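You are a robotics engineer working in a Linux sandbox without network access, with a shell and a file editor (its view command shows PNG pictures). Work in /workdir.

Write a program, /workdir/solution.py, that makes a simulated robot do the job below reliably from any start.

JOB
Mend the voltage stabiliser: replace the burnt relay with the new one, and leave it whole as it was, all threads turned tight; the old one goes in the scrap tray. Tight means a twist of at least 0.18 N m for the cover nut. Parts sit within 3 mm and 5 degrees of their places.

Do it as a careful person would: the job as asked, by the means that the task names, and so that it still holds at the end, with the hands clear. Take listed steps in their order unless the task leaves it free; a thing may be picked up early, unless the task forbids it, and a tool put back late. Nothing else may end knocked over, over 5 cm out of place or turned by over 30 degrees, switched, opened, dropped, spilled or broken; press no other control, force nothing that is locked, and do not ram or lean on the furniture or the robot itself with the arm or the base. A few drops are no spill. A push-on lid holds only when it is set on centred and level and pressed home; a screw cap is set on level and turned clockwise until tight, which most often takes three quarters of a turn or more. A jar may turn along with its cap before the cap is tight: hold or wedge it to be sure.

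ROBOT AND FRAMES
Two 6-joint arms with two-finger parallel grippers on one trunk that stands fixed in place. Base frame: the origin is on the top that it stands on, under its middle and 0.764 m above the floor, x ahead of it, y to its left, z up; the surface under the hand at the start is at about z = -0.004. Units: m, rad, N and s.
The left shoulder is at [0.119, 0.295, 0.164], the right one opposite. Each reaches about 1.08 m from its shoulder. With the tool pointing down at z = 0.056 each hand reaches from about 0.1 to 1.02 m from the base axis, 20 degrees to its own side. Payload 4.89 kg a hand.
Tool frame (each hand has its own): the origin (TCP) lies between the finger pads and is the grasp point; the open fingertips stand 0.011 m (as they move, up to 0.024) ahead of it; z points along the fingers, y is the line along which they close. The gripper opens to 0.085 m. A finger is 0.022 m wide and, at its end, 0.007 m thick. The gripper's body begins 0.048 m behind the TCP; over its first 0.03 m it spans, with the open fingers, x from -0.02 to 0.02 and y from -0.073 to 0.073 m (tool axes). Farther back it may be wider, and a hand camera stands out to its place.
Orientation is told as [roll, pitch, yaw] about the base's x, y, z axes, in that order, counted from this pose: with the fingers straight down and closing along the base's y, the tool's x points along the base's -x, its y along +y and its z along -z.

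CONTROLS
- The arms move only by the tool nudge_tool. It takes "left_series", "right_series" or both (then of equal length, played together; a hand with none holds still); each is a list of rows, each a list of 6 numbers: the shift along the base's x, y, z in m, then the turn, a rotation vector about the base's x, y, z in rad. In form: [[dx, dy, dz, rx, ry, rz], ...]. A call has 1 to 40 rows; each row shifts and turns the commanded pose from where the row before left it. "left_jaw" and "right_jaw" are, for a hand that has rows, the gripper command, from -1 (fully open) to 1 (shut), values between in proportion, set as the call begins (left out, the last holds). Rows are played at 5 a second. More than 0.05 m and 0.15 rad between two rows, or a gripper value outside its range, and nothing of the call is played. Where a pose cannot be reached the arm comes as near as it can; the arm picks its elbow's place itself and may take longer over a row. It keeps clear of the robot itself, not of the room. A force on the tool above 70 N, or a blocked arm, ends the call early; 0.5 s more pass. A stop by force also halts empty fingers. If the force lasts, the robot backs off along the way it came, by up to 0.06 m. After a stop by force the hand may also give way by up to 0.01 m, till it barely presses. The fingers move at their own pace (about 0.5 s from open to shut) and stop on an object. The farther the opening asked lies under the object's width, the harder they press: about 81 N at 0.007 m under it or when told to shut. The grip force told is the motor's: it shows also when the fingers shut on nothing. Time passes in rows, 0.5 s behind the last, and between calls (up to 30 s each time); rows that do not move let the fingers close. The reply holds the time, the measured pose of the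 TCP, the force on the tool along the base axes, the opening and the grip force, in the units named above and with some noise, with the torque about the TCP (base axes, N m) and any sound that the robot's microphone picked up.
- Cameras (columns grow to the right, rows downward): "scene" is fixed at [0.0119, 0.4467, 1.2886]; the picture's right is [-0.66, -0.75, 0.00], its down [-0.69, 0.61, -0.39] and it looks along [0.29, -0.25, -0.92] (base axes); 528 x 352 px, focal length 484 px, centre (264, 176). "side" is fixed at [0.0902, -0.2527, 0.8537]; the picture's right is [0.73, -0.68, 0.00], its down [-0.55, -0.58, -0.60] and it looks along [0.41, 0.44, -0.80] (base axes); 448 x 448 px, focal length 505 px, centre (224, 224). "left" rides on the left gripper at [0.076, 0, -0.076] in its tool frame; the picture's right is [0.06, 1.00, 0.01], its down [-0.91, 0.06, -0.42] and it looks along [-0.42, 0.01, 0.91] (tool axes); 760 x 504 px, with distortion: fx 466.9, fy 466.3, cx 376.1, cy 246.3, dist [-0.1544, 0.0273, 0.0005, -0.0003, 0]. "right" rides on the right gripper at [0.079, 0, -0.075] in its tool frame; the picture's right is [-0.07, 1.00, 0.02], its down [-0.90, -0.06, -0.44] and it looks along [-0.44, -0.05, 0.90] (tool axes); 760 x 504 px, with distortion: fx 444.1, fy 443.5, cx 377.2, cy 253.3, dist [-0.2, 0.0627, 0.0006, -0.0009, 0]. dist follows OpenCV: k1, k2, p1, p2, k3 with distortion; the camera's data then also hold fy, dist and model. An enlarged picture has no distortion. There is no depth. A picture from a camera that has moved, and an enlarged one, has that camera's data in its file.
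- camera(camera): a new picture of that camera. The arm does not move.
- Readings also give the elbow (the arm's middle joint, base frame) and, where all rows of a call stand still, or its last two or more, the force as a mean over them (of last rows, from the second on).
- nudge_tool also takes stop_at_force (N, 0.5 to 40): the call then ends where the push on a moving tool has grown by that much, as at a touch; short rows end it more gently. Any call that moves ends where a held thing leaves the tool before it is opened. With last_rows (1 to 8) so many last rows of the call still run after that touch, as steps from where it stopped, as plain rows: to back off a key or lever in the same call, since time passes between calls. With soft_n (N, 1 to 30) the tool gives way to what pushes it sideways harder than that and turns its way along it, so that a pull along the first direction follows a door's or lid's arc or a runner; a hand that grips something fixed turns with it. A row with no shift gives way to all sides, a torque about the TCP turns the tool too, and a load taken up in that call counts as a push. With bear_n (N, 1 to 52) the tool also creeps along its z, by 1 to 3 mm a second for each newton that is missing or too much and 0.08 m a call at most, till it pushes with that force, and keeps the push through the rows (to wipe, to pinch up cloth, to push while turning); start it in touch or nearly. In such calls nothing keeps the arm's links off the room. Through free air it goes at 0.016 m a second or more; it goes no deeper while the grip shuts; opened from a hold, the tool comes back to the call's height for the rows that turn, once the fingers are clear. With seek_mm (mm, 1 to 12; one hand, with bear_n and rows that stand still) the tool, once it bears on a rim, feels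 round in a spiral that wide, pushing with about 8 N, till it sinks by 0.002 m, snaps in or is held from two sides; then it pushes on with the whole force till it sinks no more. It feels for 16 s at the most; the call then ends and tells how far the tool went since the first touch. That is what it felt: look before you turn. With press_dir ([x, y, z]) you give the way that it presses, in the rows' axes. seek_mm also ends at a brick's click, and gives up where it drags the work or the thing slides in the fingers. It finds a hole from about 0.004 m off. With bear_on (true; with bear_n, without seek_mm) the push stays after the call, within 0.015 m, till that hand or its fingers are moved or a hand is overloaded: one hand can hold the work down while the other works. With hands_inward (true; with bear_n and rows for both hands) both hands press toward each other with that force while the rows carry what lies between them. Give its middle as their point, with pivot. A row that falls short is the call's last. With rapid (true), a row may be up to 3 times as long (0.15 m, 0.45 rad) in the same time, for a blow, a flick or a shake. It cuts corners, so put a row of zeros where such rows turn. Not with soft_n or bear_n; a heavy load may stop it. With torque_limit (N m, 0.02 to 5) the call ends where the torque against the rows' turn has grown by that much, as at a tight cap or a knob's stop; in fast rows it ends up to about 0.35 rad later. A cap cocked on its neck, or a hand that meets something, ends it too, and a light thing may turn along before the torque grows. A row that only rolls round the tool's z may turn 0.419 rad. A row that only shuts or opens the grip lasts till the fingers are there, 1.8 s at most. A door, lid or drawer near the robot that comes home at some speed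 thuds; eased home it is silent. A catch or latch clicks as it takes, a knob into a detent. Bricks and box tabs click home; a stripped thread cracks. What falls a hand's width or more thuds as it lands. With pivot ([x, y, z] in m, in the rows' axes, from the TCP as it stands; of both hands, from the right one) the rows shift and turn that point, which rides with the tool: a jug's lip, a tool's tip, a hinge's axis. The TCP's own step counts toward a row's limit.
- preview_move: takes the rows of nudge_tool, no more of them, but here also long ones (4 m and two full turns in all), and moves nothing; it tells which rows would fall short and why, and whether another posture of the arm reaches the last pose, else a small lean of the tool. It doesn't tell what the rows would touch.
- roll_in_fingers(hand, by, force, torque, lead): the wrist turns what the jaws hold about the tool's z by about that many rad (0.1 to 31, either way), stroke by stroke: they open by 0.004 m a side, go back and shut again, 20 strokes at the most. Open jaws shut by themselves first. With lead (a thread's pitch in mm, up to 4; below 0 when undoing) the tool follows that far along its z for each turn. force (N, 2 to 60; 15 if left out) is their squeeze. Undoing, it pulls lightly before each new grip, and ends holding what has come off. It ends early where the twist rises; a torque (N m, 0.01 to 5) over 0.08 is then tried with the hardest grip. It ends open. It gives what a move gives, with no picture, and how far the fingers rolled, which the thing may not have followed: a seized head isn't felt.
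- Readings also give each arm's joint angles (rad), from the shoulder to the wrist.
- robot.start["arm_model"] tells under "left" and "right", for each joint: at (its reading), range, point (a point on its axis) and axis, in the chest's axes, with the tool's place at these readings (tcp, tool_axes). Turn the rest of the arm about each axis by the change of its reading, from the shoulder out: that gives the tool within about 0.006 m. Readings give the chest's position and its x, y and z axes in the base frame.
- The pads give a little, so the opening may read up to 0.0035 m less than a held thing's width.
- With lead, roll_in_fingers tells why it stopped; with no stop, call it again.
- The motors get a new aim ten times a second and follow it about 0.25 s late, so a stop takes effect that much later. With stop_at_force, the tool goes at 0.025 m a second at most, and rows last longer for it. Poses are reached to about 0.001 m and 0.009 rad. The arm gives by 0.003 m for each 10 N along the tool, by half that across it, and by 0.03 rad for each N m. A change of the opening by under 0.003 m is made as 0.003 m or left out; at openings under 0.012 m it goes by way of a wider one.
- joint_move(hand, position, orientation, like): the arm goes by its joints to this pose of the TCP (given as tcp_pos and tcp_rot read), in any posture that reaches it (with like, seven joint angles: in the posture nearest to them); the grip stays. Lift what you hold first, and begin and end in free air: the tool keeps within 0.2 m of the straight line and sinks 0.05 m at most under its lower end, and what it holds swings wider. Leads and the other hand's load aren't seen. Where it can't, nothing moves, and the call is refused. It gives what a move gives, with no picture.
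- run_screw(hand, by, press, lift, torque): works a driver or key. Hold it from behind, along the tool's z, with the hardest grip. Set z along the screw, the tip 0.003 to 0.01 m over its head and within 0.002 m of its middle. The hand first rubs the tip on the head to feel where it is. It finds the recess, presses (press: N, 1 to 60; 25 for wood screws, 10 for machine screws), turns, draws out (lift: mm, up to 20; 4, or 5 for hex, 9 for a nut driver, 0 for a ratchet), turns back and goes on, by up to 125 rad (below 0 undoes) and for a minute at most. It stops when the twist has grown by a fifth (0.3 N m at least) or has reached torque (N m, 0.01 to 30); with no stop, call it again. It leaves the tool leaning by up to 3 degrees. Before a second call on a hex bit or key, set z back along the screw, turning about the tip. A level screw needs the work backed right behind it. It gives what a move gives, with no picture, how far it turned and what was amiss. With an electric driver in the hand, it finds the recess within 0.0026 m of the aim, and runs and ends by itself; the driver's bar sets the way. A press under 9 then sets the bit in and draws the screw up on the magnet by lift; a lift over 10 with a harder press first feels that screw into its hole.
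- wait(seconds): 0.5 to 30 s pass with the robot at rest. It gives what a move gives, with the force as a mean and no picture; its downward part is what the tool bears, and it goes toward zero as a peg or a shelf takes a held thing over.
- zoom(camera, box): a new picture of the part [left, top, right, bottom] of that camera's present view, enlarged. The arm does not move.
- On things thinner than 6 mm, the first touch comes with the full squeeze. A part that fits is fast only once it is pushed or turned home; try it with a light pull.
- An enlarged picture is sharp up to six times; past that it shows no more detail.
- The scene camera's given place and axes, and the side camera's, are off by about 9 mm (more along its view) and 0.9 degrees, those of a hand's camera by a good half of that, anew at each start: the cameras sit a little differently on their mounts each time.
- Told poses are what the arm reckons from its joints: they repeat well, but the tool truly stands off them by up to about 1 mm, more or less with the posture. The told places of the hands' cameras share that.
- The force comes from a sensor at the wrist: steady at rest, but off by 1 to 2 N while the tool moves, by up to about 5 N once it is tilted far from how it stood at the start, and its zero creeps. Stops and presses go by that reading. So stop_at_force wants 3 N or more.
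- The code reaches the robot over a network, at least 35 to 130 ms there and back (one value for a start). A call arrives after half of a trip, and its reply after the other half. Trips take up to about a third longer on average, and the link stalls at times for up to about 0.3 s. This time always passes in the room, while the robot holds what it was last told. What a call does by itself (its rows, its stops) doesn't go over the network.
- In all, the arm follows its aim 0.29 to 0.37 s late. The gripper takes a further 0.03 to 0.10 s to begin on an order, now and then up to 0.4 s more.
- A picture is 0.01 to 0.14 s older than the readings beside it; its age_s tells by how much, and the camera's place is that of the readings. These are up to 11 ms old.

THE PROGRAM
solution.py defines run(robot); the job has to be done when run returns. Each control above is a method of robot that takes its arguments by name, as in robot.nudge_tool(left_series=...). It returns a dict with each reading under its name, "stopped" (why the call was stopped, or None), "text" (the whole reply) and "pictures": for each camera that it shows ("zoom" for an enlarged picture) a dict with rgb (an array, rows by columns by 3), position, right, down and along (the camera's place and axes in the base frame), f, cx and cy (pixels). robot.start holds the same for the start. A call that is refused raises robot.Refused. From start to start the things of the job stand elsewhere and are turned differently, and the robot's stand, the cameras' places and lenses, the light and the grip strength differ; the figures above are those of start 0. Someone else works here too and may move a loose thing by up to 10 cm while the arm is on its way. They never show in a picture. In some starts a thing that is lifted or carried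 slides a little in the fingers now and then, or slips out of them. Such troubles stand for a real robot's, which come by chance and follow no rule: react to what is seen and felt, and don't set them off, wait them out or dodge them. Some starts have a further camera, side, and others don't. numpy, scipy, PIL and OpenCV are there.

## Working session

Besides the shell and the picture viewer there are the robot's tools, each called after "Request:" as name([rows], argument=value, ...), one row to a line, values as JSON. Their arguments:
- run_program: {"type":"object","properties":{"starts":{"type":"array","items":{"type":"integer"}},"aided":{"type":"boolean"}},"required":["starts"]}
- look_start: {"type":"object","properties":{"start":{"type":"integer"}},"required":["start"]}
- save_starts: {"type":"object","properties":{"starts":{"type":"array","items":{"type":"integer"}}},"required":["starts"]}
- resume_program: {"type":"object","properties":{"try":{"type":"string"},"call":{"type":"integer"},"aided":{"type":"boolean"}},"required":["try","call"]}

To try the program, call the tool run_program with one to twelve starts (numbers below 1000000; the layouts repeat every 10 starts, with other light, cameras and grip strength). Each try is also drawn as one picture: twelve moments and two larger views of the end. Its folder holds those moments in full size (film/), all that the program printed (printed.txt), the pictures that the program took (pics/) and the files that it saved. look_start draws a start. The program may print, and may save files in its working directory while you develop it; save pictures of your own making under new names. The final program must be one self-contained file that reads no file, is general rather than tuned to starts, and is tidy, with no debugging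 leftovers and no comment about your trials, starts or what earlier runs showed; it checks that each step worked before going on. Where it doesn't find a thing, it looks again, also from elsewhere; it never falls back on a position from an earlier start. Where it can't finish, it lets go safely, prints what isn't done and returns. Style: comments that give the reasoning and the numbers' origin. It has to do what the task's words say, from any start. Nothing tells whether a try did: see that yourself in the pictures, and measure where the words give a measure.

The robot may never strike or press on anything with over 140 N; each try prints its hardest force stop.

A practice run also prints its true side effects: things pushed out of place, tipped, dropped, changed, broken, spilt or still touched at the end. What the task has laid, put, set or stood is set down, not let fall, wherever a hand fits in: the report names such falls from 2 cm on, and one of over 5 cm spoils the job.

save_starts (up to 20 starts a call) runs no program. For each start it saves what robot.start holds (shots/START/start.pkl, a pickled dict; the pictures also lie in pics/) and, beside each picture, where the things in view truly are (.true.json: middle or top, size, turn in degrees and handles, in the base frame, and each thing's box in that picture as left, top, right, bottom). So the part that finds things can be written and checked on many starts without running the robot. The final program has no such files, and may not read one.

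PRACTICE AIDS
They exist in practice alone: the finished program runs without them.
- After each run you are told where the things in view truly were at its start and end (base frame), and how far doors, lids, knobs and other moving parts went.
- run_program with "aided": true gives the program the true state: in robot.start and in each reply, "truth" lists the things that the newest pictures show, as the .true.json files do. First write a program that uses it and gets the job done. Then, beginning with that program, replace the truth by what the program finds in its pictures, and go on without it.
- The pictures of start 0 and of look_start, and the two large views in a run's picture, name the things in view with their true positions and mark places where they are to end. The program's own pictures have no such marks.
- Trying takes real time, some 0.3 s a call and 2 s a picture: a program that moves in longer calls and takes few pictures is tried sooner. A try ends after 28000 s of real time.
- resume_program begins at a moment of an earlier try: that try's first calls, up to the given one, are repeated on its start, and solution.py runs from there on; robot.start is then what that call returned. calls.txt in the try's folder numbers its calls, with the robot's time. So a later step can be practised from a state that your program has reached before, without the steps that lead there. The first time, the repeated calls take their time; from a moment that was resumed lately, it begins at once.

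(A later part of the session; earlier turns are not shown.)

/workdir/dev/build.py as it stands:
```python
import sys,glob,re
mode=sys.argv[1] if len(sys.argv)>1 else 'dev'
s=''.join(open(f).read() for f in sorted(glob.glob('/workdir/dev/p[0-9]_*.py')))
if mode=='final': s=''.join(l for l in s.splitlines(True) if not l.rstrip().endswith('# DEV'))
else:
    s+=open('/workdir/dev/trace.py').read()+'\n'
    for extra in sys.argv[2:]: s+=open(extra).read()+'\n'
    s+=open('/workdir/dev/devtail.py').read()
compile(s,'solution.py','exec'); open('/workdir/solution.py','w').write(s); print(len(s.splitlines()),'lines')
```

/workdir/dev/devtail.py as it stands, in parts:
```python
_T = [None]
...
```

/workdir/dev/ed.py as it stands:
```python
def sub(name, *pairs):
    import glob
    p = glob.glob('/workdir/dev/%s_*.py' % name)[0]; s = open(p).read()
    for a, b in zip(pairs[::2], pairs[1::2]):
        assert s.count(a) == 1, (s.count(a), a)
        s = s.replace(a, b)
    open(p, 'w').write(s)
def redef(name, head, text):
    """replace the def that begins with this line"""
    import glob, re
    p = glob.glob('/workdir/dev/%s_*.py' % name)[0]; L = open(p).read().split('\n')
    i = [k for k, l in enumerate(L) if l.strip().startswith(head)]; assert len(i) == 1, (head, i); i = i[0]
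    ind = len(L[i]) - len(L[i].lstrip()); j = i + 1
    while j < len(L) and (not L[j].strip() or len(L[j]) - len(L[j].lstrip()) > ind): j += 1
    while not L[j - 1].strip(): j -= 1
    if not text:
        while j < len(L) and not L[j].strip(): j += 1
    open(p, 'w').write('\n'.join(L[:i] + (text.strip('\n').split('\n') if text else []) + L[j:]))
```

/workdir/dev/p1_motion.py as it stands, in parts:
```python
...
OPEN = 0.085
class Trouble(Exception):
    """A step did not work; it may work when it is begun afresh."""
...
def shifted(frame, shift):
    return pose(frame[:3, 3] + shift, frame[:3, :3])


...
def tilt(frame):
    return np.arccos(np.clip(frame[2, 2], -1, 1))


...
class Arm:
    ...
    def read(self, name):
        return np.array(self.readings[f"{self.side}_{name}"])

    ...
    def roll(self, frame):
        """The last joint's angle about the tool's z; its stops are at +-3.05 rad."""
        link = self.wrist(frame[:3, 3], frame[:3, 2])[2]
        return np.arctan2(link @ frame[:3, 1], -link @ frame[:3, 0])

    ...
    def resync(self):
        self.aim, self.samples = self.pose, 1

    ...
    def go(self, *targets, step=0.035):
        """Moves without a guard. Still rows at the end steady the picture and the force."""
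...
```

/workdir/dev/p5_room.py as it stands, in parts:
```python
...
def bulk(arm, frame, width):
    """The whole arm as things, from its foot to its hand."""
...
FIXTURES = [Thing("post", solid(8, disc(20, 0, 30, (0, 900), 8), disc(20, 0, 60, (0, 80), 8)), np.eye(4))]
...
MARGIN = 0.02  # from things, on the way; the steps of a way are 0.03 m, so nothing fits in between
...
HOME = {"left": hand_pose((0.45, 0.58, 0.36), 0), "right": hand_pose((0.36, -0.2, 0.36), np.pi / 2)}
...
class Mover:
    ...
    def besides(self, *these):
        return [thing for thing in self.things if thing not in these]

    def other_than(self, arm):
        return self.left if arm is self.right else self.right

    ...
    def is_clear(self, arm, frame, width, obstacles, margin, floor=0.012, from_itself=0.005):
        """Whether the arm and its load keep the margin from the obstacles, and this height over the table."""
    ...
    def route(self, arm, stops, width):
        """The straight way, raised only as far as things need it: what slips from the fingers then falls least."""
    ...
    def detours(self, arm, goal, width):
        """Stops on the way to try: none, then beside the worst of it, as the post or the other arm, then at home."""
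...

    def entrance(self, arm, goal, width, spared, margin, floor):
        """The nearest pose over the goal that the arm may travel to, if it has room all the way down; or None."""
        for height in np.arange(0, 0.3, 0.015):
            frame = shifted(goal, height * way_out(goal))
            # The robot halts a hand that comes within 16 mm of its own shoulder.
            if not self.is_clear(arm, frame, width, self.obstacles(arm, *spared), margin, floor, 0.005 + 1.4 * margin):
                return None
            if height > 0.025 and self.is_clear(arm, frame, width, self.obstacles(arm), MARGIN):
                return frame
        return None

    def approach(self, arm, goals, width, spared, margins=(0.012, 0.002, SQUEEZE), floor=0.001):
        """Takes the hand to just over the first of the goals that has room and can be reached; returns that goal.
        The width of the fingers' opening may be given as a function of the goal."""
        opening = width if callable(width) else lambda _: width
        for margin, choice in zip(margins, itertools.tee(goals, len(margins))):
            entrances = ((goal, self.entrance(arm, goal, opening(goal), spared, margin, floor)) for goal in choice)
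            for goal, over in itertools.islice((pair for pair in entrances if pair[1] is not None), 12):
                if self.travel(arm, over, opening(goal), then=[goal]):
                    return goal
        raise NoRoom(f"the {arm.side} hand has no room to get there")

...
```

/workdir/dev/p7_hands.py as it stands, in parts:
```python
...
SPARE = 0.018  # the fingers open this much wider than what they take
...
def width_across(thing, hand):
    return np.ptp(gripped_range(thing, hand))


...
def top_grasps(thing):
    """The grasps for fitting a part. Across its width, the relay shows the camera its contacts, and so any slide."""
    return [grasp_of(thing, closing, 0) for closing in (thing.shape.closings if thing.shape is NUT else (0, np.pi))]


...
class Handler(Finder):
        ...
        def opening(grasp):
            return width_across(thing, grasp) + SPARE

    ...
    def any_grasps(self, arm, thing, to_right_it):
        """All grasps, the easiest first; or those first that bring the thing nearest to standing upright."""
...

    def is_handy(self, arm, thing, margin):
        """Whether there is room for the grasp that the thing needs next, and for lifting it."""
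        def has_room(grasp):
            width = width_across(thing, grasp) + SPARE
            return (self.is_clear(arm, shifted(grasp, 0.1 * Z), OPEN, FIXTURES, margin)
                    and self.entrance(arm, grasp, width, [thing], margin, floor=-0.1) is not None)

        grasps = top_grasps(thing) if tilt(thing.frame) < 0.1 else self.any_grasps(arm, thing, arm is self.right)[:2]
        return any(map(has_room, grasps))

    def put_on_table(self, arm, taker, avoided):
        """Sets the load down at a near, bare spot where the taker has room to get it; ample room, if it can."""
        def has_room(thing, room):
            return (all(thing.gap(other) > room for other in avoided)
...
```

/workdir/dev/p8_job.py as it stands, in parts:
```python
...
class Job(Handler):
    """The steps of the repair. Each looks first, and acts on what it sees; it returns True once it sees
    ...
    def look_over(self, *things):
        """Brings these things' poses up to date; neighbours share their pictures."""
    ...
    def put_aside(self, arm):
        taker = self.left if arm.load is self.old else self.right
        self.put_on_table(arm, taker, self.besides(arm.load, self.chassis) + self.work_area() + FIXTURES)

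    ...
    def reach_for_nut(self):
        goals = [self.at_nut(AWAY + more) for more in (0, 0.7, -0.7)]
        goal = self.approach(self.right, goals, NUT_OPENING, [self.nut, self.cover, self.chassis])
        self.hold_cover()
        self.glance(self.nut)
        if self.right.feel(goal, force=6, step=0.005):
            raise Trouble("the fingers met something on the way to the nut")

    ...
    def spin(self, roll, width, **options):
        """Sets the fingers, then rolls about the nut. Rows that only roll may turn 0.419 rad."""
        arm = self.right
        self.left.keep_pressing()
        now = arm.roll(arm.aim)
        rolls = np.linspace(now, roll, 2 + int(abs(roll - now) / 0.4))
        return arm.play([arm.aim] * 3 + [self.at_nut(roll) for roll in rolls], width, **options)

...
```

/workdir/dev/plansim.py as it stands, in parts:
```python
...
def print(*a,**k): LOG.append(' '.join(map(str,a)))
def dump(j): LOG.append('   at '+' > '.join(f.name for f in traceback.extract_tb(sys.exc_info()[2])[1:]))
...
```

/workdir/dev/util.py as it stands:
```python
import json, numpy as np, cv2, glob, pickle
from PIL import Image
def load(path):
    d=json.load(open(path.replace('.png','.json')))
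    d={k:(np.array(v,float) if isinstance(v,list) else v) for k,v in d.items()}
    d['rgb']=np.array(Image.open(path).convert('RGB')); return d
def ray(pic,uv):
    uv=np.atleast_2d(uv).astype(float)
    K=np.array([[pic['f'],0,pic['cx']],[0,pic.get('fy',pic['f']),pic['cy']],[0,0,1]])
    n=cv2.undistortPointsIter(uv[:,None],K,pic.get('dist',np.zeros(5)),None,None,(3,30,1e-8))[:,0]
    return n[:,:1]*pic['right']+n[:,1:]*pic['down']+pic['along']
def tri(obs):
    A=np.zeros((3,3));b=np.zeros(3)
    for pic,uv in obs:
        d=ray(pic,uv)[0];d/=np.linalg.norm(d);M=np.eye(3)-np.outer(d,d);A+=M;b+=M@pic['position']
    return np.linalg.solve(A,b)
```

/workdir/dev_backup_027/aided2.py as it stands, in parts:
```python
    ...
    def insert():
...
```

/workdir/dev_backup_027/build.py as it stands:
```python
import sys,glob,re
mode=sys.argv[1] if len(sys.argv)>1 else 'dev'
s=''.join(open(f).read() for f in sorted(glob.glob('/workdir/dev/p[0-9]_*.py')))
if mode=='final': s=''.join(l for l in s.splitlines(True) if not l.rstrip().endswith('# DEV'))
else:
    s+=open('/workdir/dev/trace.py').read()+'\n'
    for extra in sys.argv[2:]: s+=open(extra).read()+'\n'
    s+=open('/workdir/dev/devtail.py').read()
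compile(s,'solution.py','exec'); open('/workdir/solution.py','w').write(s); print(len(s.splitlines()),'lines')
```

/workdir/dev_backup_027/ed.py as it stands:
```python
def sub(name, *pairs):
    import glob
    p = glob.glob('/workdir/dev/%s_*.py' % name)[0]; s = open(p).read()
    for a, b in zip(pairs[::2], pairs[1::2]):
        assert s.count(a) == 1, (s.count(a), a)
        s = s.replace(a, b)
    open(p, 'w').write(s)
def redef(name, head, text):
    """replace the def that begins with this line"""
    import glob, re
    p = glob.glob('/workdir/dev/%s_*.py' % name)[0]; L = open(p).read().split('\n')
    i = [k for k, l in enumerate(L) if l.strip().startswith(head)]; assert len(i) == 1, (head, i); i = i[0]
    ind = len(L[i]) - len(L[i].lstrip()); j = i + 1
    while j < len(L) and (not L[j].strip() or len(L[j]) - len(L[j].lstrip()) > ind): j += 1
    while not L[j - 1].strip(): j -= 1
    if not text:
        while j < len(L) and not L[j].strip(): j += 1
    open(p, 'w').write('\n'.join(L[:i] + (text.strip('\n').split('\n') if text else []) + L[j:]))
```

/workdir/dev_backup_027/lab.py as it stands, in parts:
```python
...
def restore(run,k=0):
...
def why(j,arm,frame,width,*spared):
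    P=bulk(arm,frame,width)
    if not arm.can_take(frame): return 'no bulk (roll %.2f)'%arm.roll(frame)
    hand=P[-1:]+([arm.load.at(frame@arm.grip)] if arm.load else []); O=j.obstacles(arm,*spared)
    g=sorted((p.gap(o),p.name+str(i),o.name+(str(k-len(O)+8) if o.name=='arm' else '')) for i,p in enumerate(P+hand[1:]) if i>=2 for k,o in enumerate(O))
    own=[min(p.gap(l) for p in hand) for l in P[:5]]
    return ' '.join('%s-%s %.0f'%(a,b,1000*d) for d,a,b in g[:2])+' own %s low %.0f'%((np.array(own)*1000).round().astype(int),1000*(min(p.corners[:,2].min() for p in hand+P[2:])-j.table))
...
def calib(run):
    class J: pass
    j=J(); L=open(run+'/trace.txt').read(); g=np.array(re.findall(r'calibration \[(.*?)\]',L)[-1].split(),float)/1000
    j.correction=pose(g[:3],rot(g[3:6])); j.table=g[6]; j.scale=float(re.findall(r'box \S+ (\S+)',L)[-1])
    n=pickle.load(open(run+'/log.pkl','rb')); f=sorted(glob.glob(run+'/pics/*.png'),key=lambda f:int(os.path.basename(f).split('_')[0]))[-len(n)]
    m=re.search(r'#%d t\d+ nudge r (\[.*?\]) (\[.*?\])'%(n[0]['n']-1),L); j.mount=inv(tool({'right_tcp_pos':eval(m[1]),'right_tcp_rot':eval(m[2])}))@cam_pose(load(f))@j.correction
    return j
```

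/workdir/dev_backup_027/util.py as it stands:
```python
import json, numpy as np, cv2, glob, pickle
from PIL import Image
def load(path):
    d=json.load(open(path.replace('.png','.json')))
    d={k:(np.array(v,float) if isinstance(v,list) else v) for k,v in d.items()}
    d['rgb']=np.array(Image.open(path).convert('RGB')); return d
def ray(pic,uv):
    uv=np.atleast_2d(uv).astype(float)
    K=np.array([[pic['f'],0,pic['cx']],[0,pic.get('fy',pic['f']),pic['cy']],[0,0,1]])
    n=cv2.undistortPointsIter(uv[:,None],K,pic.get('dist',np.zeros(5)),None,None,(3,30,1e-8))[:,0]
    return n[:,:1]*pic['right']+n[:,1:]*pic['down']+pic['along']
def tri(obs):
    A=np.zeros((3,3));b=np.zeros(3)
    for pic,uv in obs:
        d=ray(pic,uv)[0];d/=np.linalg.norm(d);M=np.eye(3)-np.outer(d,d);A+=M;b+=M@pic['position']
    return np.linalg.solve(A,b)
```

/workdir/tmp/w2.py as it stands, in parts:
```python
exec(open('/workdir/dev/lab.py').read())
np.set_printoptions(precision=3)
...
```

View /workdir/runs/036_start26/film.png

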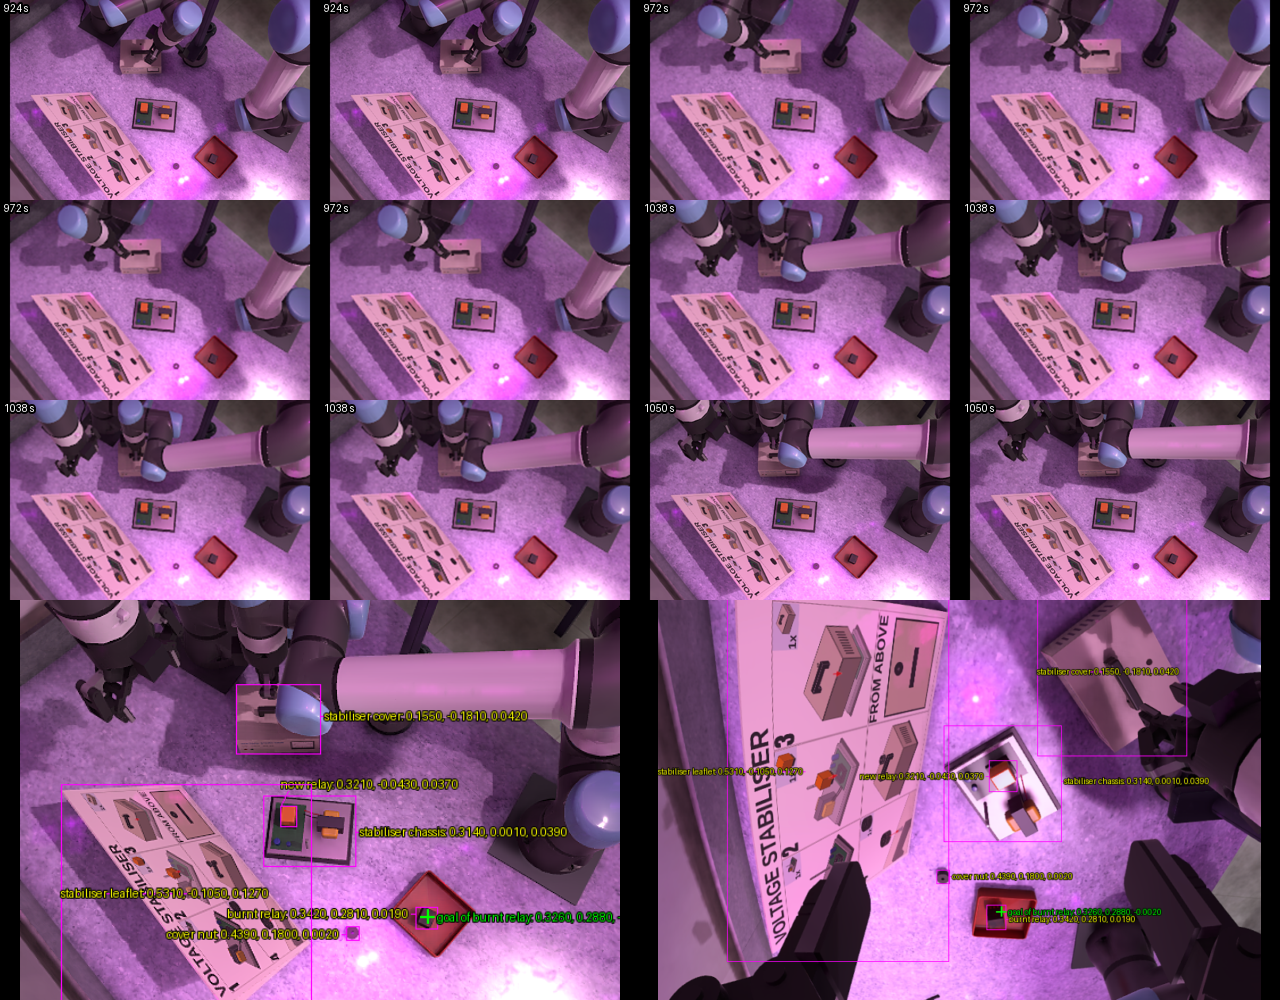

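```bash
cd /workdir && cat > tmp/w3.py <<'E'
exec(open('/workdir/dev/lab.py').read())
np.set_printoptions(precision=3)
d=pickle.load(open('/workdir/runs/036_start26/dump.pkl','rb'))[0]
for home in (None,(0.42,-0.34,0.38)):
    j=restore('/workdir/runs/036_start26',0); l=j.left; l.reaches=lambda t:True
    if home: j.readings['right_tcp_pos']=home; j.right.resync()
    T=[]
    def travel(arm,goal,width=None,then=()):
        ok=any(j.route(arm,[*s,goal],width) for s in j.detours(arm,goal,width)); T.append((goal[:2,3].round(2).tolist(),round(arm.roll(goal),1).item(),ok))
        if ok: raise Trouble('ok')
        return False
    j.travel=travel
    try: j.put_aside(l)
    except Trouble as t: print(t, l.roll(l.aim), T, why(j,l,l.aim,l.width))
E
time python tmp/w3.py
```

```text
the left hand has no room to get there -0.2055634814570481 [] arm6-post 29 hand7-arm1 30 own [322 249  83 145  59] low 36
the left hand has no room to get there -0.2055634814570481 [] hand7-arm1 -9 cover8-arm1 3 own [322 249  83 145  59] low 36
real	0m11.795s
user	0m11.915s
sys	0m0.040s
```

```bash
cd /workdir && python - <<'E'
import sys; sys.path.insert(0,'dev')
from ed import *
if 'obstacles, spared, margin, floor' not in open('dev/p5_room.py').read():
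    sub('p5','''    def entrance(self, arm, goal, width, spared, margin, floor):
        """The nearest pose over the goal that the arm may travel to, if it has room all the way down; or None."""
''','''    def entrance(self, arm, goal, width, obstacles, spared, margin, floor):
        """The nearest pose over the goal that the arm may travel to, if it has room all the way down; or None.
        On that last stretch it may come near the spared things."""
        shunned = [thing for thing in obstacles if thing not in spared]
''','''self.is_clear(arm, frame, width, self.obstacles(arm, *spared), margin, floor, 0.005''','''self.is_clear(arm, frame, width, shunned, margin, floor, 0.005''',
'''            if height > 0.025 and self.is_clear(arm, frame, width, self.obstacles(arm), MARGIN):''','''            if height > 0.025 and self.is_clear(arm, frame, width, obstacles, MARGIN):''',
'''        opening = width if callable(width) else lambda _: width
''','''        obstacles, opening = self.obstacles(arm), width if callable(width) else lambda _: width
''',
'''            entrances = ((goal, self.entrance(arm, goal, opening(goal), spared, margin, floor)) for goal in choice)
            for goal, over in itertools.islice((pair for pair in entrances if pair[1] is not None), 12):''',
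'''            entrances = ((goal, self.entrance(arm, goal, opening(goal), obstacles, spared, margin, floor))
                         for goal in choice)
            for goal, over in itertools.islice((pair for pair in entrances if pair[1] is not None), 12):''')
    redef('p7','def is_handy','''
    def is_handy(self, arm, thing, margin):
        """Whether, with the other arm parked, there is room for the grasp that the thing needs next, and to lift it."""
        def has_room(grasp):
            width = width_across(thing, grasp) + SPARE
            return (self.is_clear(arm, shifted(grasp, 0.1 * Z), OPEN, FIXTURES, margin)
                    and self.entrance(arm, grasp, width, obstacles, [thing], margin, floor=-0.1) is not None)

        other = self.other_than(arm)
        obstacles = self.besides(arm.load, other.load) + FIXTURES + bulk(other, HOME[other.side], OPEN)
        grasps = top_grasps(thing) if tilt(thing.frame) < 0.1 else self.any_grasps(arm, thing, arm is self.right)[:2]
        return any(map(has_room, grasps))
''')
E
time python tmp/w3.py
```

```text
ok -0.2055634814570481 [([0.22, -0.24], -0.2, True)] arm6-post 29 hand7-arm1 30 own [322 249  83 145  59] low 36
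ok -0.2055634814570481 [([0.24, -0.28], 0.4, False), ([0.26, -0.2], -0.1, True)] hand7-arm1 -9 cover8-arm1 3 own [322 249  83 145  59] low 36
real	0m5.092s
user	0m5.149s
sys	0m0.056s
```

```bash
cd /workdir && python dev/build.py dev dev/res.py
```

```text
1824 lines
```

Request:
resume_program(try="034_start26", call=478, aided=true)

```text
start 26: the program ran to its end; ended at 1401 s after 264 calls; force stops 0; side effects: none; picture: runs/037_start26/film.png
truly, at the start (base frame, m): stabiliser chassis middle [0.313, 0.001, 0.039], turned -64.0 degrees; stabiliser cover middle [0.313, 0.0, 0.049], turned -64.0 degrees; new relay middle [0.187, -0.133, 0.007], turned -95.0 degrees; cover nut middle [0.348, 0.018, 0.08], turned -64.0 degrees; scrap top [0.326, 0.288, -0.002], turned -100.0 degrees; stabiliser leaflet middle [0.531, -0.105, 0.127], turned -106.0 degrees; white lamp wire middle [0.842, 0.597, 0.205]; scrap tray middle [0.326, 0.288, 0.009], turned -100.0 degrees
truly, at the end (base frame, m): stabiliser chassis middle [0.316, -0.002, 0.039], turned -63.0 degrees; stabiliser cover middle [0.317, -0.002, 0.049], turned -63.0 degrees; cover nut middle [0.351, 0.017, 0.08], turned 12.0 degrees; burnt relay middle [0.342, 0.281, 0.019], turned -82.0 degrees; scrap top [0.326, 0.288, -0.002], turned -100.0 degrees; stabiliser leaflet middle [0.531, -0.105, 0.127], turned -106.0 degrees; white lamp wire middle [0.842, 0.597, 0.205]; taped tail of the lead middle [0.636, 0.735, -0.003]
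Setback: the cover slipped out of the fingers. | The stabiliser is mended
```

```bash
cd /workdir && python dev/build.py && time OMP_NUM_THREADS=1 timeout 570 python dev/plansim.py "range(60)" 0
```

```text
1809 lines
failed 0 of 60 cpu [14.3  16.83 22.49] rows [2224. 2294. 2343.] pics [57. 57. 57.]
real	7m23.210s
user	14m26.808s
sys	0m0.248s
```

```bash
cd /workdir && (OMP_NUM_THREADS=1 timeout 2400 python dev/plansim.py "range(100,180)" 2 > tmp/dry2.txt 2>&1; cat tmp/dry2.txt)
```

```text
Still running in the background as job /tmp/bash_jobs.1000/6fa7d1506553 (pid 11160).
```

```bash
cd /workdir && cat tmp/dry2.txt | cut -c1-420
```

```text
112 put_nut_on cpu 30 rows 3718 DROP nut [ 0.5   0.14 -0.  ] [0. 0. 1.] gap 0.003 DROP nut [0.51 0.15 0.01] [-1.  0.  0.] gap 0.012 the left hand has no room to get there.    at put_nut_on > stand_aside > take > lift > grip > grip > approach
113 None cpu 31 rows 2877 DROP new relay [ 0.28 -0.13  0.04] [ 0.  0. -1.] gap 0.100 DROP cover [ 0.17  0.14 -0.  ] [0. 0. 1.] gap 0.009 the right hand has no room to get there.    at take_cover_off > stand_aside > take > lift > grip > grip > approach
119 scrap_old_relay cpu 33 rows 3273 DROP cover [ 0.28  0.06 -0.01] [0. 0. 1.] gap 0.031 DROP burnt relay [0.18 0.4  0.  ] [-1.  0.  0.] gap 0.012 the right hand has no room to get there.    at scrap_old_relay > take > lift > grip > grip > approach
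127 take_nut_off cpu 15 rows 1634 DROP nut [0.52 0.02 0.01] [-1.  0.  0.] gap 0.002 the left hand has no room to get there.    at take_nut_off > stand_aside > take > lift > grip > grip > approach
143 scrap_old_relay cpu 31 rows 3314 DROP cover [ 0.2   0.17 -0.  ] [0. 0. 1.] gap 0.034 DROP burnt relay [0.2  0.27 0.01] [-1.  0.  0.] gap 0.003 the right hand has no room to get there.    at scrap_old_relay > take > lift > grip > grip > approach
```

```bash
cd /workdir && kill -- -$(cat /tmp/bash_jobs.1000/6fa7d1506553/pid) 2>/dev/null; tail -n +6 tmp/dry2.txt | cut -c1-300; python dev/build.py final; awk 'length($0) > 120' solution.py; grep -n "DEV\|open(\|truth\|print(" solution.py; cp solution.py tmp/final_v1.py
```

```text
1734 lines
1697:                print(f"Setback: {trouble}.")
1734:    print("Not done: " + "; ".join(name for name, _ in steps) + "." if steps else "The stabiliser is mended.")
```

Request:
run_program(starts=[60,61,62,63,64,65,66,67,68,69])

```text
start 60: the program ran to its end; ended at 871 s after 416 calls; force stops 0; side effects: none; picture: runs/038_start60/film.png
truly, at the start (base frame, m): stabiliser chassis middle [0.413, 0.147, 0.042], turned -110.0 degrees; stabiliser cover middle [0.412, 0.147, 0.052], turned -110.0 degrees; new relay middle [0.314, -0.081, 0.009], turned -75.0 degrees; cover nut middle [0.451, 0.133, 0.084], turned -110.0 degrees; scrap top [0.364, 0.345, 0.0], turned -91.0 degrees; stabiliser leaflet middle [0.688, 0.032, 0.128], turned -90.0 degrees; scrap tray middle [0.364, 0.345, 0.01], turned -91.0 degrees; white lamp wire middle [0.777, 0.795, 0.206]
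truly, at the end (base frame, m): stabiliser chassis middle [0.408, 0.14, 0.042], turned -114.0 degrees; stabiliser cover middle [0.409, 0.14, 0.052], turned -114.0 degrees; new relay middle [0.377, 0.107, 0.04], turned -114.0 degrees; cover nut middle [0.445, 0.123, 0.084], turned 33.0 degrees; burnt relay middle [0.364, 0.345, 0.021], turned -90.0 degrees; scrap top [0.364, 0.345, 0.0], turned -91.0 degrees; white lamp wire middle [0.777, 0.795, 0.206]; scrap tray middle [0.364, 0.345, 0.01], turned -91.0 degrees
The stabiliser is mended.

start 61: the program ran to its end; ended at 828 s after 434 calls; force stops 0; side effects: none; picture: runs/038_start61/film.png
truly, at the start (base frame, m): stabiliser chassis middle [0.401, 0.114, 0.036], turned -83.0 degrees; stabiliser cover middle [0.401, 0.114, 0.046], turned -83.0 degrees; new relay middle [0.321, -0.072, 0.004], turned -105.0 degrees; cover nut middle [0.441, 0.118, 0.079], turned -109.0 degrees; scrap top [0.28, 0.369, -0.005], turned -70.0 degrees; stabiliser leaflet middle [0.661, 0.241, 0.123], turned -84.0 degrees; white lamp wire middle [0.73, 0.823, 0.201]
truly, at the end (base frame, m): stabiliser chassis middle [0.402, 0.112, 0.036], turned -84.0 degrees; stabiliser cover middle [0.403, 0.111, 0.046], turned -84.0 degrees; new relay middle [0.393, 0.068, 0.035], turned -84.0 degrees; cover nut middle [0.442, 0.117, 0.078], turned -56.0 degrees; burnt relay middle [0.279, 0.373, 0.016], turned -123.0 degrees; scrap top [0.281, 0.369, -0.005], turned -70.0 degrees; white lamp wire middle [0.73, 0.823, 0.201]
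The stabiliser is mended.

start 62: the program ran to its end; ended at 881 s after 443 calls; force stops 0; side effects: none; picture: runs/038_start62/film.png
truly, at the start (base frame, m): stabiliser chassis middle [0.423, 0.108, 0.043], turned -108.0 degrees; stabiliser cover middle [0.423, 0.108, 0.053], turned -108.0 degrees; new relay middle [0.309, -0.086, 0.01], turned -104.0 degrees; cover nut middle [0.463, 0.095, 0.086], turned -108.0 degrees; scrap top [0.373, 0.336, 0.0], turned -85.0 degrees; stabiliser leaflet middle [0.685, -0.006, 0.129], turned -106.0 degrees; scrap tray middle [0.373, 0.336, 0.01], turned -85.0 degrees
truly, at the end (base frame, m): stabiliser chassis middle [0.422, 0.108, 0.043], turned -110.0 degrees; stabiliser cover middle [0.423, 0.107, 0.053], turned -110.0 degrees; new relay middle [0.393, 0.072, 0.041], turned -110.0 degrees; cover nut middle [0.461, 0.094, 0.086], turned 51.0 degrees; burnt relay middle [0.373, 0.338, 0.022], turned -99.0 degrees; scrap top [0.373, 0.336, 0.0], turned -85.0 degrees; scrap tray middle [0.373, 0.336, 0.01], turned -85.0 degrees
The stabiliser is mended.

start 63: the program ran to its end; ended at 935 s after 467 calls; force stops 0; side effects: none; picture: runs/038_start63/film.png
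truly, at the start (base frame, m): stabiliser chassis middle [0.35, 0.203, 0.041], turned -79.0 degrees; stabiliser cover middle [0.35, 0.203, 0.051], turned -79.0 degrees; new relay middle [0.297, -0.048, 0.01], turned -88.0 degrees; cover nut middle [0.389, 0.21, 0.083], turned -79.0 degrees; scrap top [0.208, 0.375, 0.001], turned -76.0 degrees; scrap tray middle [0.208, 0.375, 0.012], turned -76.0 degrees
truly, at the end (base frame, m): stabiliser chassis middle [0.351, 0.203, 0.041], turned -82.0 degrees; stabiliser cover middle [0.352, 0.204, 0.051], turned -82.0 degrees; new relay middle [0.343, 0.159, 0.039], turned -80.0 degrees; cover nut middle [0.39, 0.209, 0.083], turned -151.0 degrees; burnt relay middle [0.203, 0.376, 0.022], turned 161.0 degrees; scrap top [0.208, 0.375, 0.001], turned -76.0 degrees; white lamp wire middle [0.64, 0.889, 0.207]; old tape strip middle [0.277, -0.363, -0.001]
The stabiliser is mended.

start 64: the program ran to its end; ended at 861 s after 419 calls; force stops 0; side effects: none; picture: runs/038_start64/film.png
truly, at the start (base frame, m): stabiliser chassis middle [0.322, 0.217, 0.045], turned -115.0 degrees; stabiliser cover middle [0.322, 0.217, 0.055], turned -115.0 degrees; new relay middle [0.281, -0.044, 0.011], turned -95.0 degrees; cover nut middle [0.36, 0.199, 0.088], turned -115.0 degrees; scrap top [0.202, 0.388, 0.001], turned -91.0 degrees; scrap tray middle [0.202, 0.388, 0.013], turned -91.0 degrees; stabiliser leaflet middle [0.642, 0.111, 0.13], turned -64.0 degrees
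truly, at the end (base frame, m): stabiliser chassis middle [0.322, 0.215, 0.045], turned -116.0 degrees; stabiliser cover middle [0.323, 0.214, 0.055], turned -116.0 degrees; new relay middle [0.289, 0.181, 0.043], turned -116.0 degrees; cover nut middle [0.36, 0.197, 0.088], turned 122.0 degrees; burnt relay middle [0.205, 0.387, 0.024], turned 165.0 degrees; scrap top [0.202, 0.388, 0.001], turned -91.0 degrees; white lamp wire middle [0.659, 0.898, 0.207]
The stabiliser is mended.

start 65: the program ran to its end; ended at 795 s after 422 calls; force stops 0; side effects: none; picture: runs/038_start65/film.png
truly, at the start (base frame, m): stabiliser chassis middle [0.307, 0.16, 0.036], turned -71.0 degrees; stabiliser cover middle [0.307, 0.16, 0.046], turned -71.0 degrees; new relay middle [0.278, -0.096, 0.004], turned -49.0 degrees; cover nut middle [0.345, 0.172, 0.078], turned -154.0 degrees; scrap top [0.213, 0.376, -0.005], turned -70.0 degrees; stabiliser leaflet middle [0.521, 0.196, 0.123], turned -68.0 degrees; white lamp wire middle [0.572, 0.853, 0.201]
truly, at the end (base frame, m): stabiliser chassis middle [0.308, 0.159, 0.036], turned -72.0 degrees; stabiliser cover middle [0.309, 0.159, 0.046], turned -72.0 degrees; new relay middle [0.308, 0.114, 0.034], turned -71.0 degrees; cover nut middle [0.346, 0.172, 0.077], turned 76.0 degrees; burnt relay middle [0.208, 0.379, 0.016], turned 169.0 degrees; scrap top [0.213, 0.376, -0.005], turned -70.0 degrees; white lamp wire middle [0.572, 0.853, 0.201]
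The stabiliser is mended.

start 66: the program ran to its end; ended at 928 s after 470 calls; force stops 0; side effects: none; picture: runs/038_start66/film.png
truly, at the start (base frame, m): stabiliser chassis middle [0.313, 0.0, 0.039], turned -64.0 degrees; stabiliser cover middle [0.313, 0.0, 0.049], turned -64.0 degrees; new relay middle [0.187, -0.133, 0.007], turned -95.0 degrees; cover nut middle [0.348, 0.018, 0.08], turned -64.0 degrees; scrap top [0.326, 0.288, -0.002], turned -101.0 degrees; stabiliser leaflet middle [0.531, -0.105, 0.127], turned -106.0 degrees; white lamp wire middle [0.843, 0.596, 0.205]; scrap tray middle [0.326, 0.288, 0.009], turned -101.0 degrees
truly, at the end (base frame, m): stabiliser chassis middle [0.317, -0.003, 0.039], turned -62.0 degrees; stabiliser cover middle [0.318, -0.003, 0.049], turned -62.0 degrees; new relay middle [0.324, -0.047, 0.037], turned -62.0 degrees; cover nut middle [0.352, 0.016, 0.08], turned -85.0 degrees; burnt relay middle [0.327, 0.289, 0.019], turned -84.0 degrees; scrap top [0.326, 0.288, -0.002], turned -101.0 degrees; stabiliser leaflet middle [0.531, -0.105, 0.127], turned -106.0 degrees; white lamp wire middle [0.843, 0.596, 0.205]; taped tail of the lead middle [0.636, 0.735, -0.003]
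The stabiliser is mended.

start 67: the program ran to its end; ended at 953 s after 495 calls; force stops 3, the hardest at 75 N; side effects: none; picture: runs/038_start67/film.png
truly, at the start (base frame, m): stabiliser chassis middle [0.428, 0.08, 0.044], turned -94.0 degrees; stabiliser cover middle [0.428, 0.08, 0.054], turned -94.0 degrees; new relay middle [0.321, -0.063, 0.013], turned -92.0 degrees; cover nut middle [0.467, 0.077, 0.087], turned 11.0 degrees; scrap top [0.373, 0.353, 0.004], turned -70.0 degrees; stabiliser leaflet middle [0.637, -0.025, 0.133], turned -84.0 degrees; scrap tray middle [0.373, 0.353, 0.015], turned -70.0 degrees; white lamp wire middle [0.897, 0.694, 0.21]
truly, at the end (base frame, m): stabiliser chassis middle [0.429, 0.077, 0.044], turned -96.0 degrees; stabiliser cover middle [0.43, 0.075, 0.054], turned -96.0 degrees; new relay middle [0.41, 0.036, 0.043], turned -96.0 degrees; cover nut middle [0.468, 0.072, 0.085], turned 25.0 degrees; burnt relay middle [0.374, 0.354, 0.025], turned -105.0 degrees; scrap top [0.373, 0.353, 0.004], turned -70.0 degrees; stabiliser leaflet middle [0.637, -0.025, 0.133], turned -84.0 degrees; scrap tray middle [0.373, 0.353, 0.015], turned -70.0 degrees
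Setback: the nut is no longer where it was.
The stabiliser is mended.

start 68: the program ran to its end; ended at 890 s after 449 calls; force stops 0; side effects: none; picture: runs/038_start68/film.png
truly, at the start (base frame, m): stabiliser chassis middle [0.45, 0.085, 0.044], turned -126.0 degrees; stabiliser cover middle [0.45, 0.085, 0.054], turned -126.0 degrees; new relay middle [0.305, -0.127, 0.012], turned -73.0 degrees; cover nut middle [0.482, 0.062, 0.086], turned 49.0 degrees; scrap top [0.432, 0.3, 0.003], turned -115.0 degrees; stabiliser leaflet middle [0.698, 0.003, 0.131], turned -85.0 degrees; white lamp wire middle [0.873, 0.688, 0.209]; scrap tray middle [0.432, 0.3, 0.014], turned -115.0 degrees; taped tail of the lead middle [0.718, 0.783, 0.002]
truly, at the end (base frame, m): stabiliser chassis middle [0.439, 0.085, 0.044], turned -131.0 degrees; stabiliser cover middle [0.439, 0.084, 0.054], turned -131.0 degrees; new relay middle [0.4, 0.062, 0.042], turned 51.0 degrees; cover nut middle [0.469, 0.059, 0.085], turned -35.0 degrees; burnt relay middle [0.433, 0.301, 0.024], turned -107.0 degrees; scrap top [0.432, 0.3, 0.003], turned -115.0 degrees
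The stabiliser is mended.

start 69: the program ran to its end; ended at 1028 s after 531 calls; force stops 0; side effects: none; picture: runs/038_start69/film.png
truly, at the start (base frame, m): stabiliser chassis middle [0.39, 0.149, 0.039], turned -80.0 degrees; stabiliser cover middle [0.39, 0.149, 0.049], turned -80.0 degrees; new relay middle [0.335, -0.038, 0.005], turned -107.0 degrees; cover nut middle [0.431, 0.156, 0.083], turned 88.0 degrees; scrap top [0.271, 0.387, -0.005], turned -89.0 degrees; white lamp wire middle [0.775, 0.811, 0.202]; taped tail of the lead middle [0.576, 0.879, -0.006]; stabiliser leaflet middle [0.677, 0.198, 0.124], turned -88.0 degrees; scrap tray middle [0.271, 0.387, 0.006], turned -89.0 degrees
truly, at the end (base frame, m): stabiliser chassis middle [0.39, 0.148, 0.039], turned -80.0 degrees; stabiliser cover middle [0.391, 0.147, 0.049], turned -80.0 degrees; new relay middle [0.383, 0.101, 0.037], turned -80.0 degrees; cover nut middle [0.431, 0.155, 0.082], turned -65.0 degrees; burnt relay middle [0.269, 0.387, 0.018], turned 180.0 degrees; scrap top [0.271, 0.387, -0.005], turned -89.0 degrees; white lamp wire middle [0.775, 0.811, 0.202]; scrap tray middle [0.271, 0.387, 0.006], turned -89.0 degrees
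Setback: the cover slipped out of the fingers.
The stabiliser is mended.
```

View /workdir/runs/038_start67/film.png

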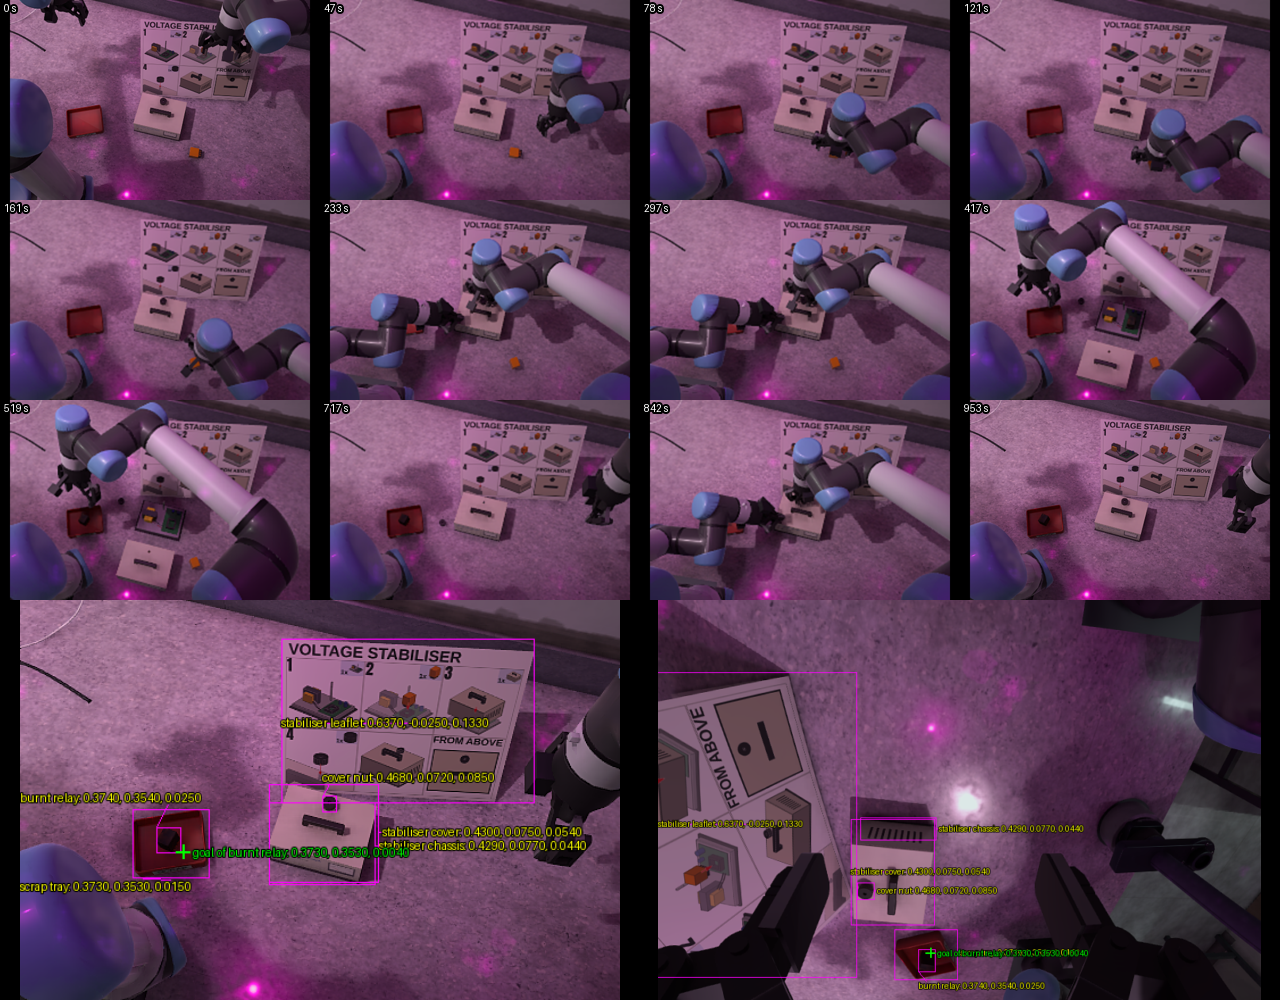

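```bash
cd /workdir && cat > dev/exp14.py <<'E'
# practice hook: after the job, measure the twist that the nut holds, first on, then off
_finish = Job.finish
def _measure(self):
    _finish(self)
    self.look_over(self.cover, self.nut); self.reach_for_nut(); arm = self.right
    def yaw():
        self.robot.camera(camera='right'); T = _T[0].truth
        return T['cover nut']['yaw'] - T['stabiliser cover']['yaw']
    r0 = arm.roll(arm.aim); arm.go(arm.aim); idle = arm.read('wrist_torque')[2]; y0 = yaw(); out = []
    for k in range(1, 13):
        self.spin(r0 - 0.05 * k, 0); t = arm.read('wrist_torque')[2] - idle
        out.append('%.2f/%.0f' % (t, (yaw() - y0 + 180) % 360 - 180))
    _b.print('undo twist/turn', ' '.join(out))
    _finish(self)
Job.finish = _measure
E
python dev/build.py dev dev/exp14.py
```

```text
1825 lines
```

```bash
cd /workdir && cat dev/exp14.py && cat dev/build.py && wc -l solution.py tmp/final_v1.py && ls
```

```text
# practice hook: after the job, measure the twist that the nut holds, first on, then off
_finish = Job.finish
def _measure(self):
    _finish(self)
    self.look_over(self.cover, self.nut); self.reach_for_nut(); arm = self.right
    def yaw():
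        self.robot.camera(camera='right'); T = _T[0].truth
        return T['cover nut']['yaw'] - T['stabiliser cover']['yaw']
    r0 = arm.roll(arm.aim); arm.go(arm.aim); idle = arm.read('wrist_torque')[2]; y0 = yaw(); out = []
    for k in range(1, 13):
        self.spin(r0 - 0.05 * k, 0); t = arm.read('wrist_torque')[2] - idle
        out.append('%.2f/%.0f' % (t, (yaw() - y0 + 180) % 360 - 180))
    _b.print('undo twist/turn', ' '.join(out))
    _finish(self)
Job.finish = _measure
import sys,glob,re
mode=sys.argv[1] if len(sys.argv)>1 else 'dev'
s=''.join(open(f).read() for f in sorted(glob.glob('/workdir/dev/p[0-9]_*.py')))
if mode=='final': s=''.join(l for l in s.splitlines(True) if not l.rstrip().endswith('# DEV'))
else:
    s+=open('/workdir/dev/trace.py').read()+'\n'
    for extra in sys.argv[2:]: s+=open(extra).read()+'\n'
    s+=open('/workdir/dev/devtail.py').read()
compile(s,'solution.py','exec'); open('/workdir/solution.py','w').write(s); print(len(s.splitlines()),'lines')
  1825 solution.py
  1734 tmp/final_v1.py
  3559 total
dev
dev_backup_027
pics
runs
shots
solution.py
start0
tmp
```

Request:
run_program(starts=[67,41], aided=true)

```text
start 67: the program ran to its end; ended at 1071 s after 567 calls; force stops 1, the hardest at 80 N; side effects: none; picture: runs/039_start67/film.png
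truly, at the start (base frame, m): stabiliser chassis middle [0.428, 0.08, 0.044], turned -94.0 degrees; stabiliser cover middle [0.428, 0.08, 0.054], turned -94.0 degrees; new relay middle [0.321, -0.063, 0.013], turned -92.0 degrees; cover nut middle [0.467, 0.077, 0.087], turned 11.0 degrees; scrap top [0.373, 0.353, 0.004], turned -70.0 degrees; stabiliser leaflet middle [0.637, -0.025, 0.133], turned -84.0 degrees; scrap tray middle [0.373, 0.353, 0.015], turned -70.0 degrees; white lamp wire middle [0.897, 0.694, 0.21]
truly, at the end (base frame, m): stabiliser chassis middle [0.431, 0.074, 0.044], turned -96.0 degrees; stabiliser cover middle [0.431, 0.073, 0.054], turned -96.0 degrees; new relay middle [0.413, 0.034, 0.043], turned -96.0 degrees; cover nut middle [0.47, 0.07, 0.085], turned 53.0 degrees; burnt relay middle [0.374, 0.353, 0.025], turned -75.0 degrees; scrap top [0.374, 0.353, 0.004], turned -70.0 degrees; stabiliser leaflet middle [0.637, -0.025, 0.133], turned -84.0 degrees; scrap tray middle [0.374, 0.353, 0.015], turned -70.0 degrees
undo twist/turn -0.29/2 -0.41/6 -0.39/9 -0.23/11 -0.20/14 -0.35/17 -0.16/20 -0.25/23 -0.27/26 -0.23/29 -0.19/32 -0.22/35
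Setback: stopped in row 4 (left hand): the force on the tool passed its limit at 80 N (the readings are from a | The stabiliser is mended.

start 41: the program ran to its end; ended at 908 s after 490 calls; force stops 0; side effects: none; picture: runs/039_start41/film.png
truly, at the start (base frame, m): stabiliser chassis middle [0.401, 0.114, 0.036], turned -83.0 degrees; stabiliser cover middle [0.401, 0.114, 0.046], turned -83.0 degrees; new relay middle [0.321, -0.072, 0.004], turned -105.0 degrees; cover nut middle [0.441, 0.118, 0.079], turned -109.0 degrees; scrap top [0.28, 0.369, -0.005], turned -70.0 degrees; stabiliser leaflet middle [0.661, 0.241, 0.123], turned -84.0 degrees; white lamp wire middle [0.73, 0.823, 0.201]
truly, at the end (base frame, m): stabiliser chassis middle [0.4, 0.114, 0.036], turned -84.0 degrees; stabiliser cover middle [0.401, 0.113, 0.046], turned -84.0 degrees; new relay middle [0.39, 0.069, 0.034], turned -83.0 degrees; cover nut middle [0.44, 0.118, 0.078], turned -31.0 degrees; burnt relay middle [0.281, 0.372, 0.016], turned -123.0 degrees; scrap top [0.281, 0.369, -0.005], turned -70.0 degrees; white lamp wire middle [0.73, 0.823, 0.201]
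undo twist/turn -0.25/2 -0.22/4 -0.19/7 -0.20/9 -0.18/12 -0.19/14 -0.20/17 -0.19/20 -0.22/22 -0.19/25 -0.17/28 -0.20/30
The stabiliser is mended.
```

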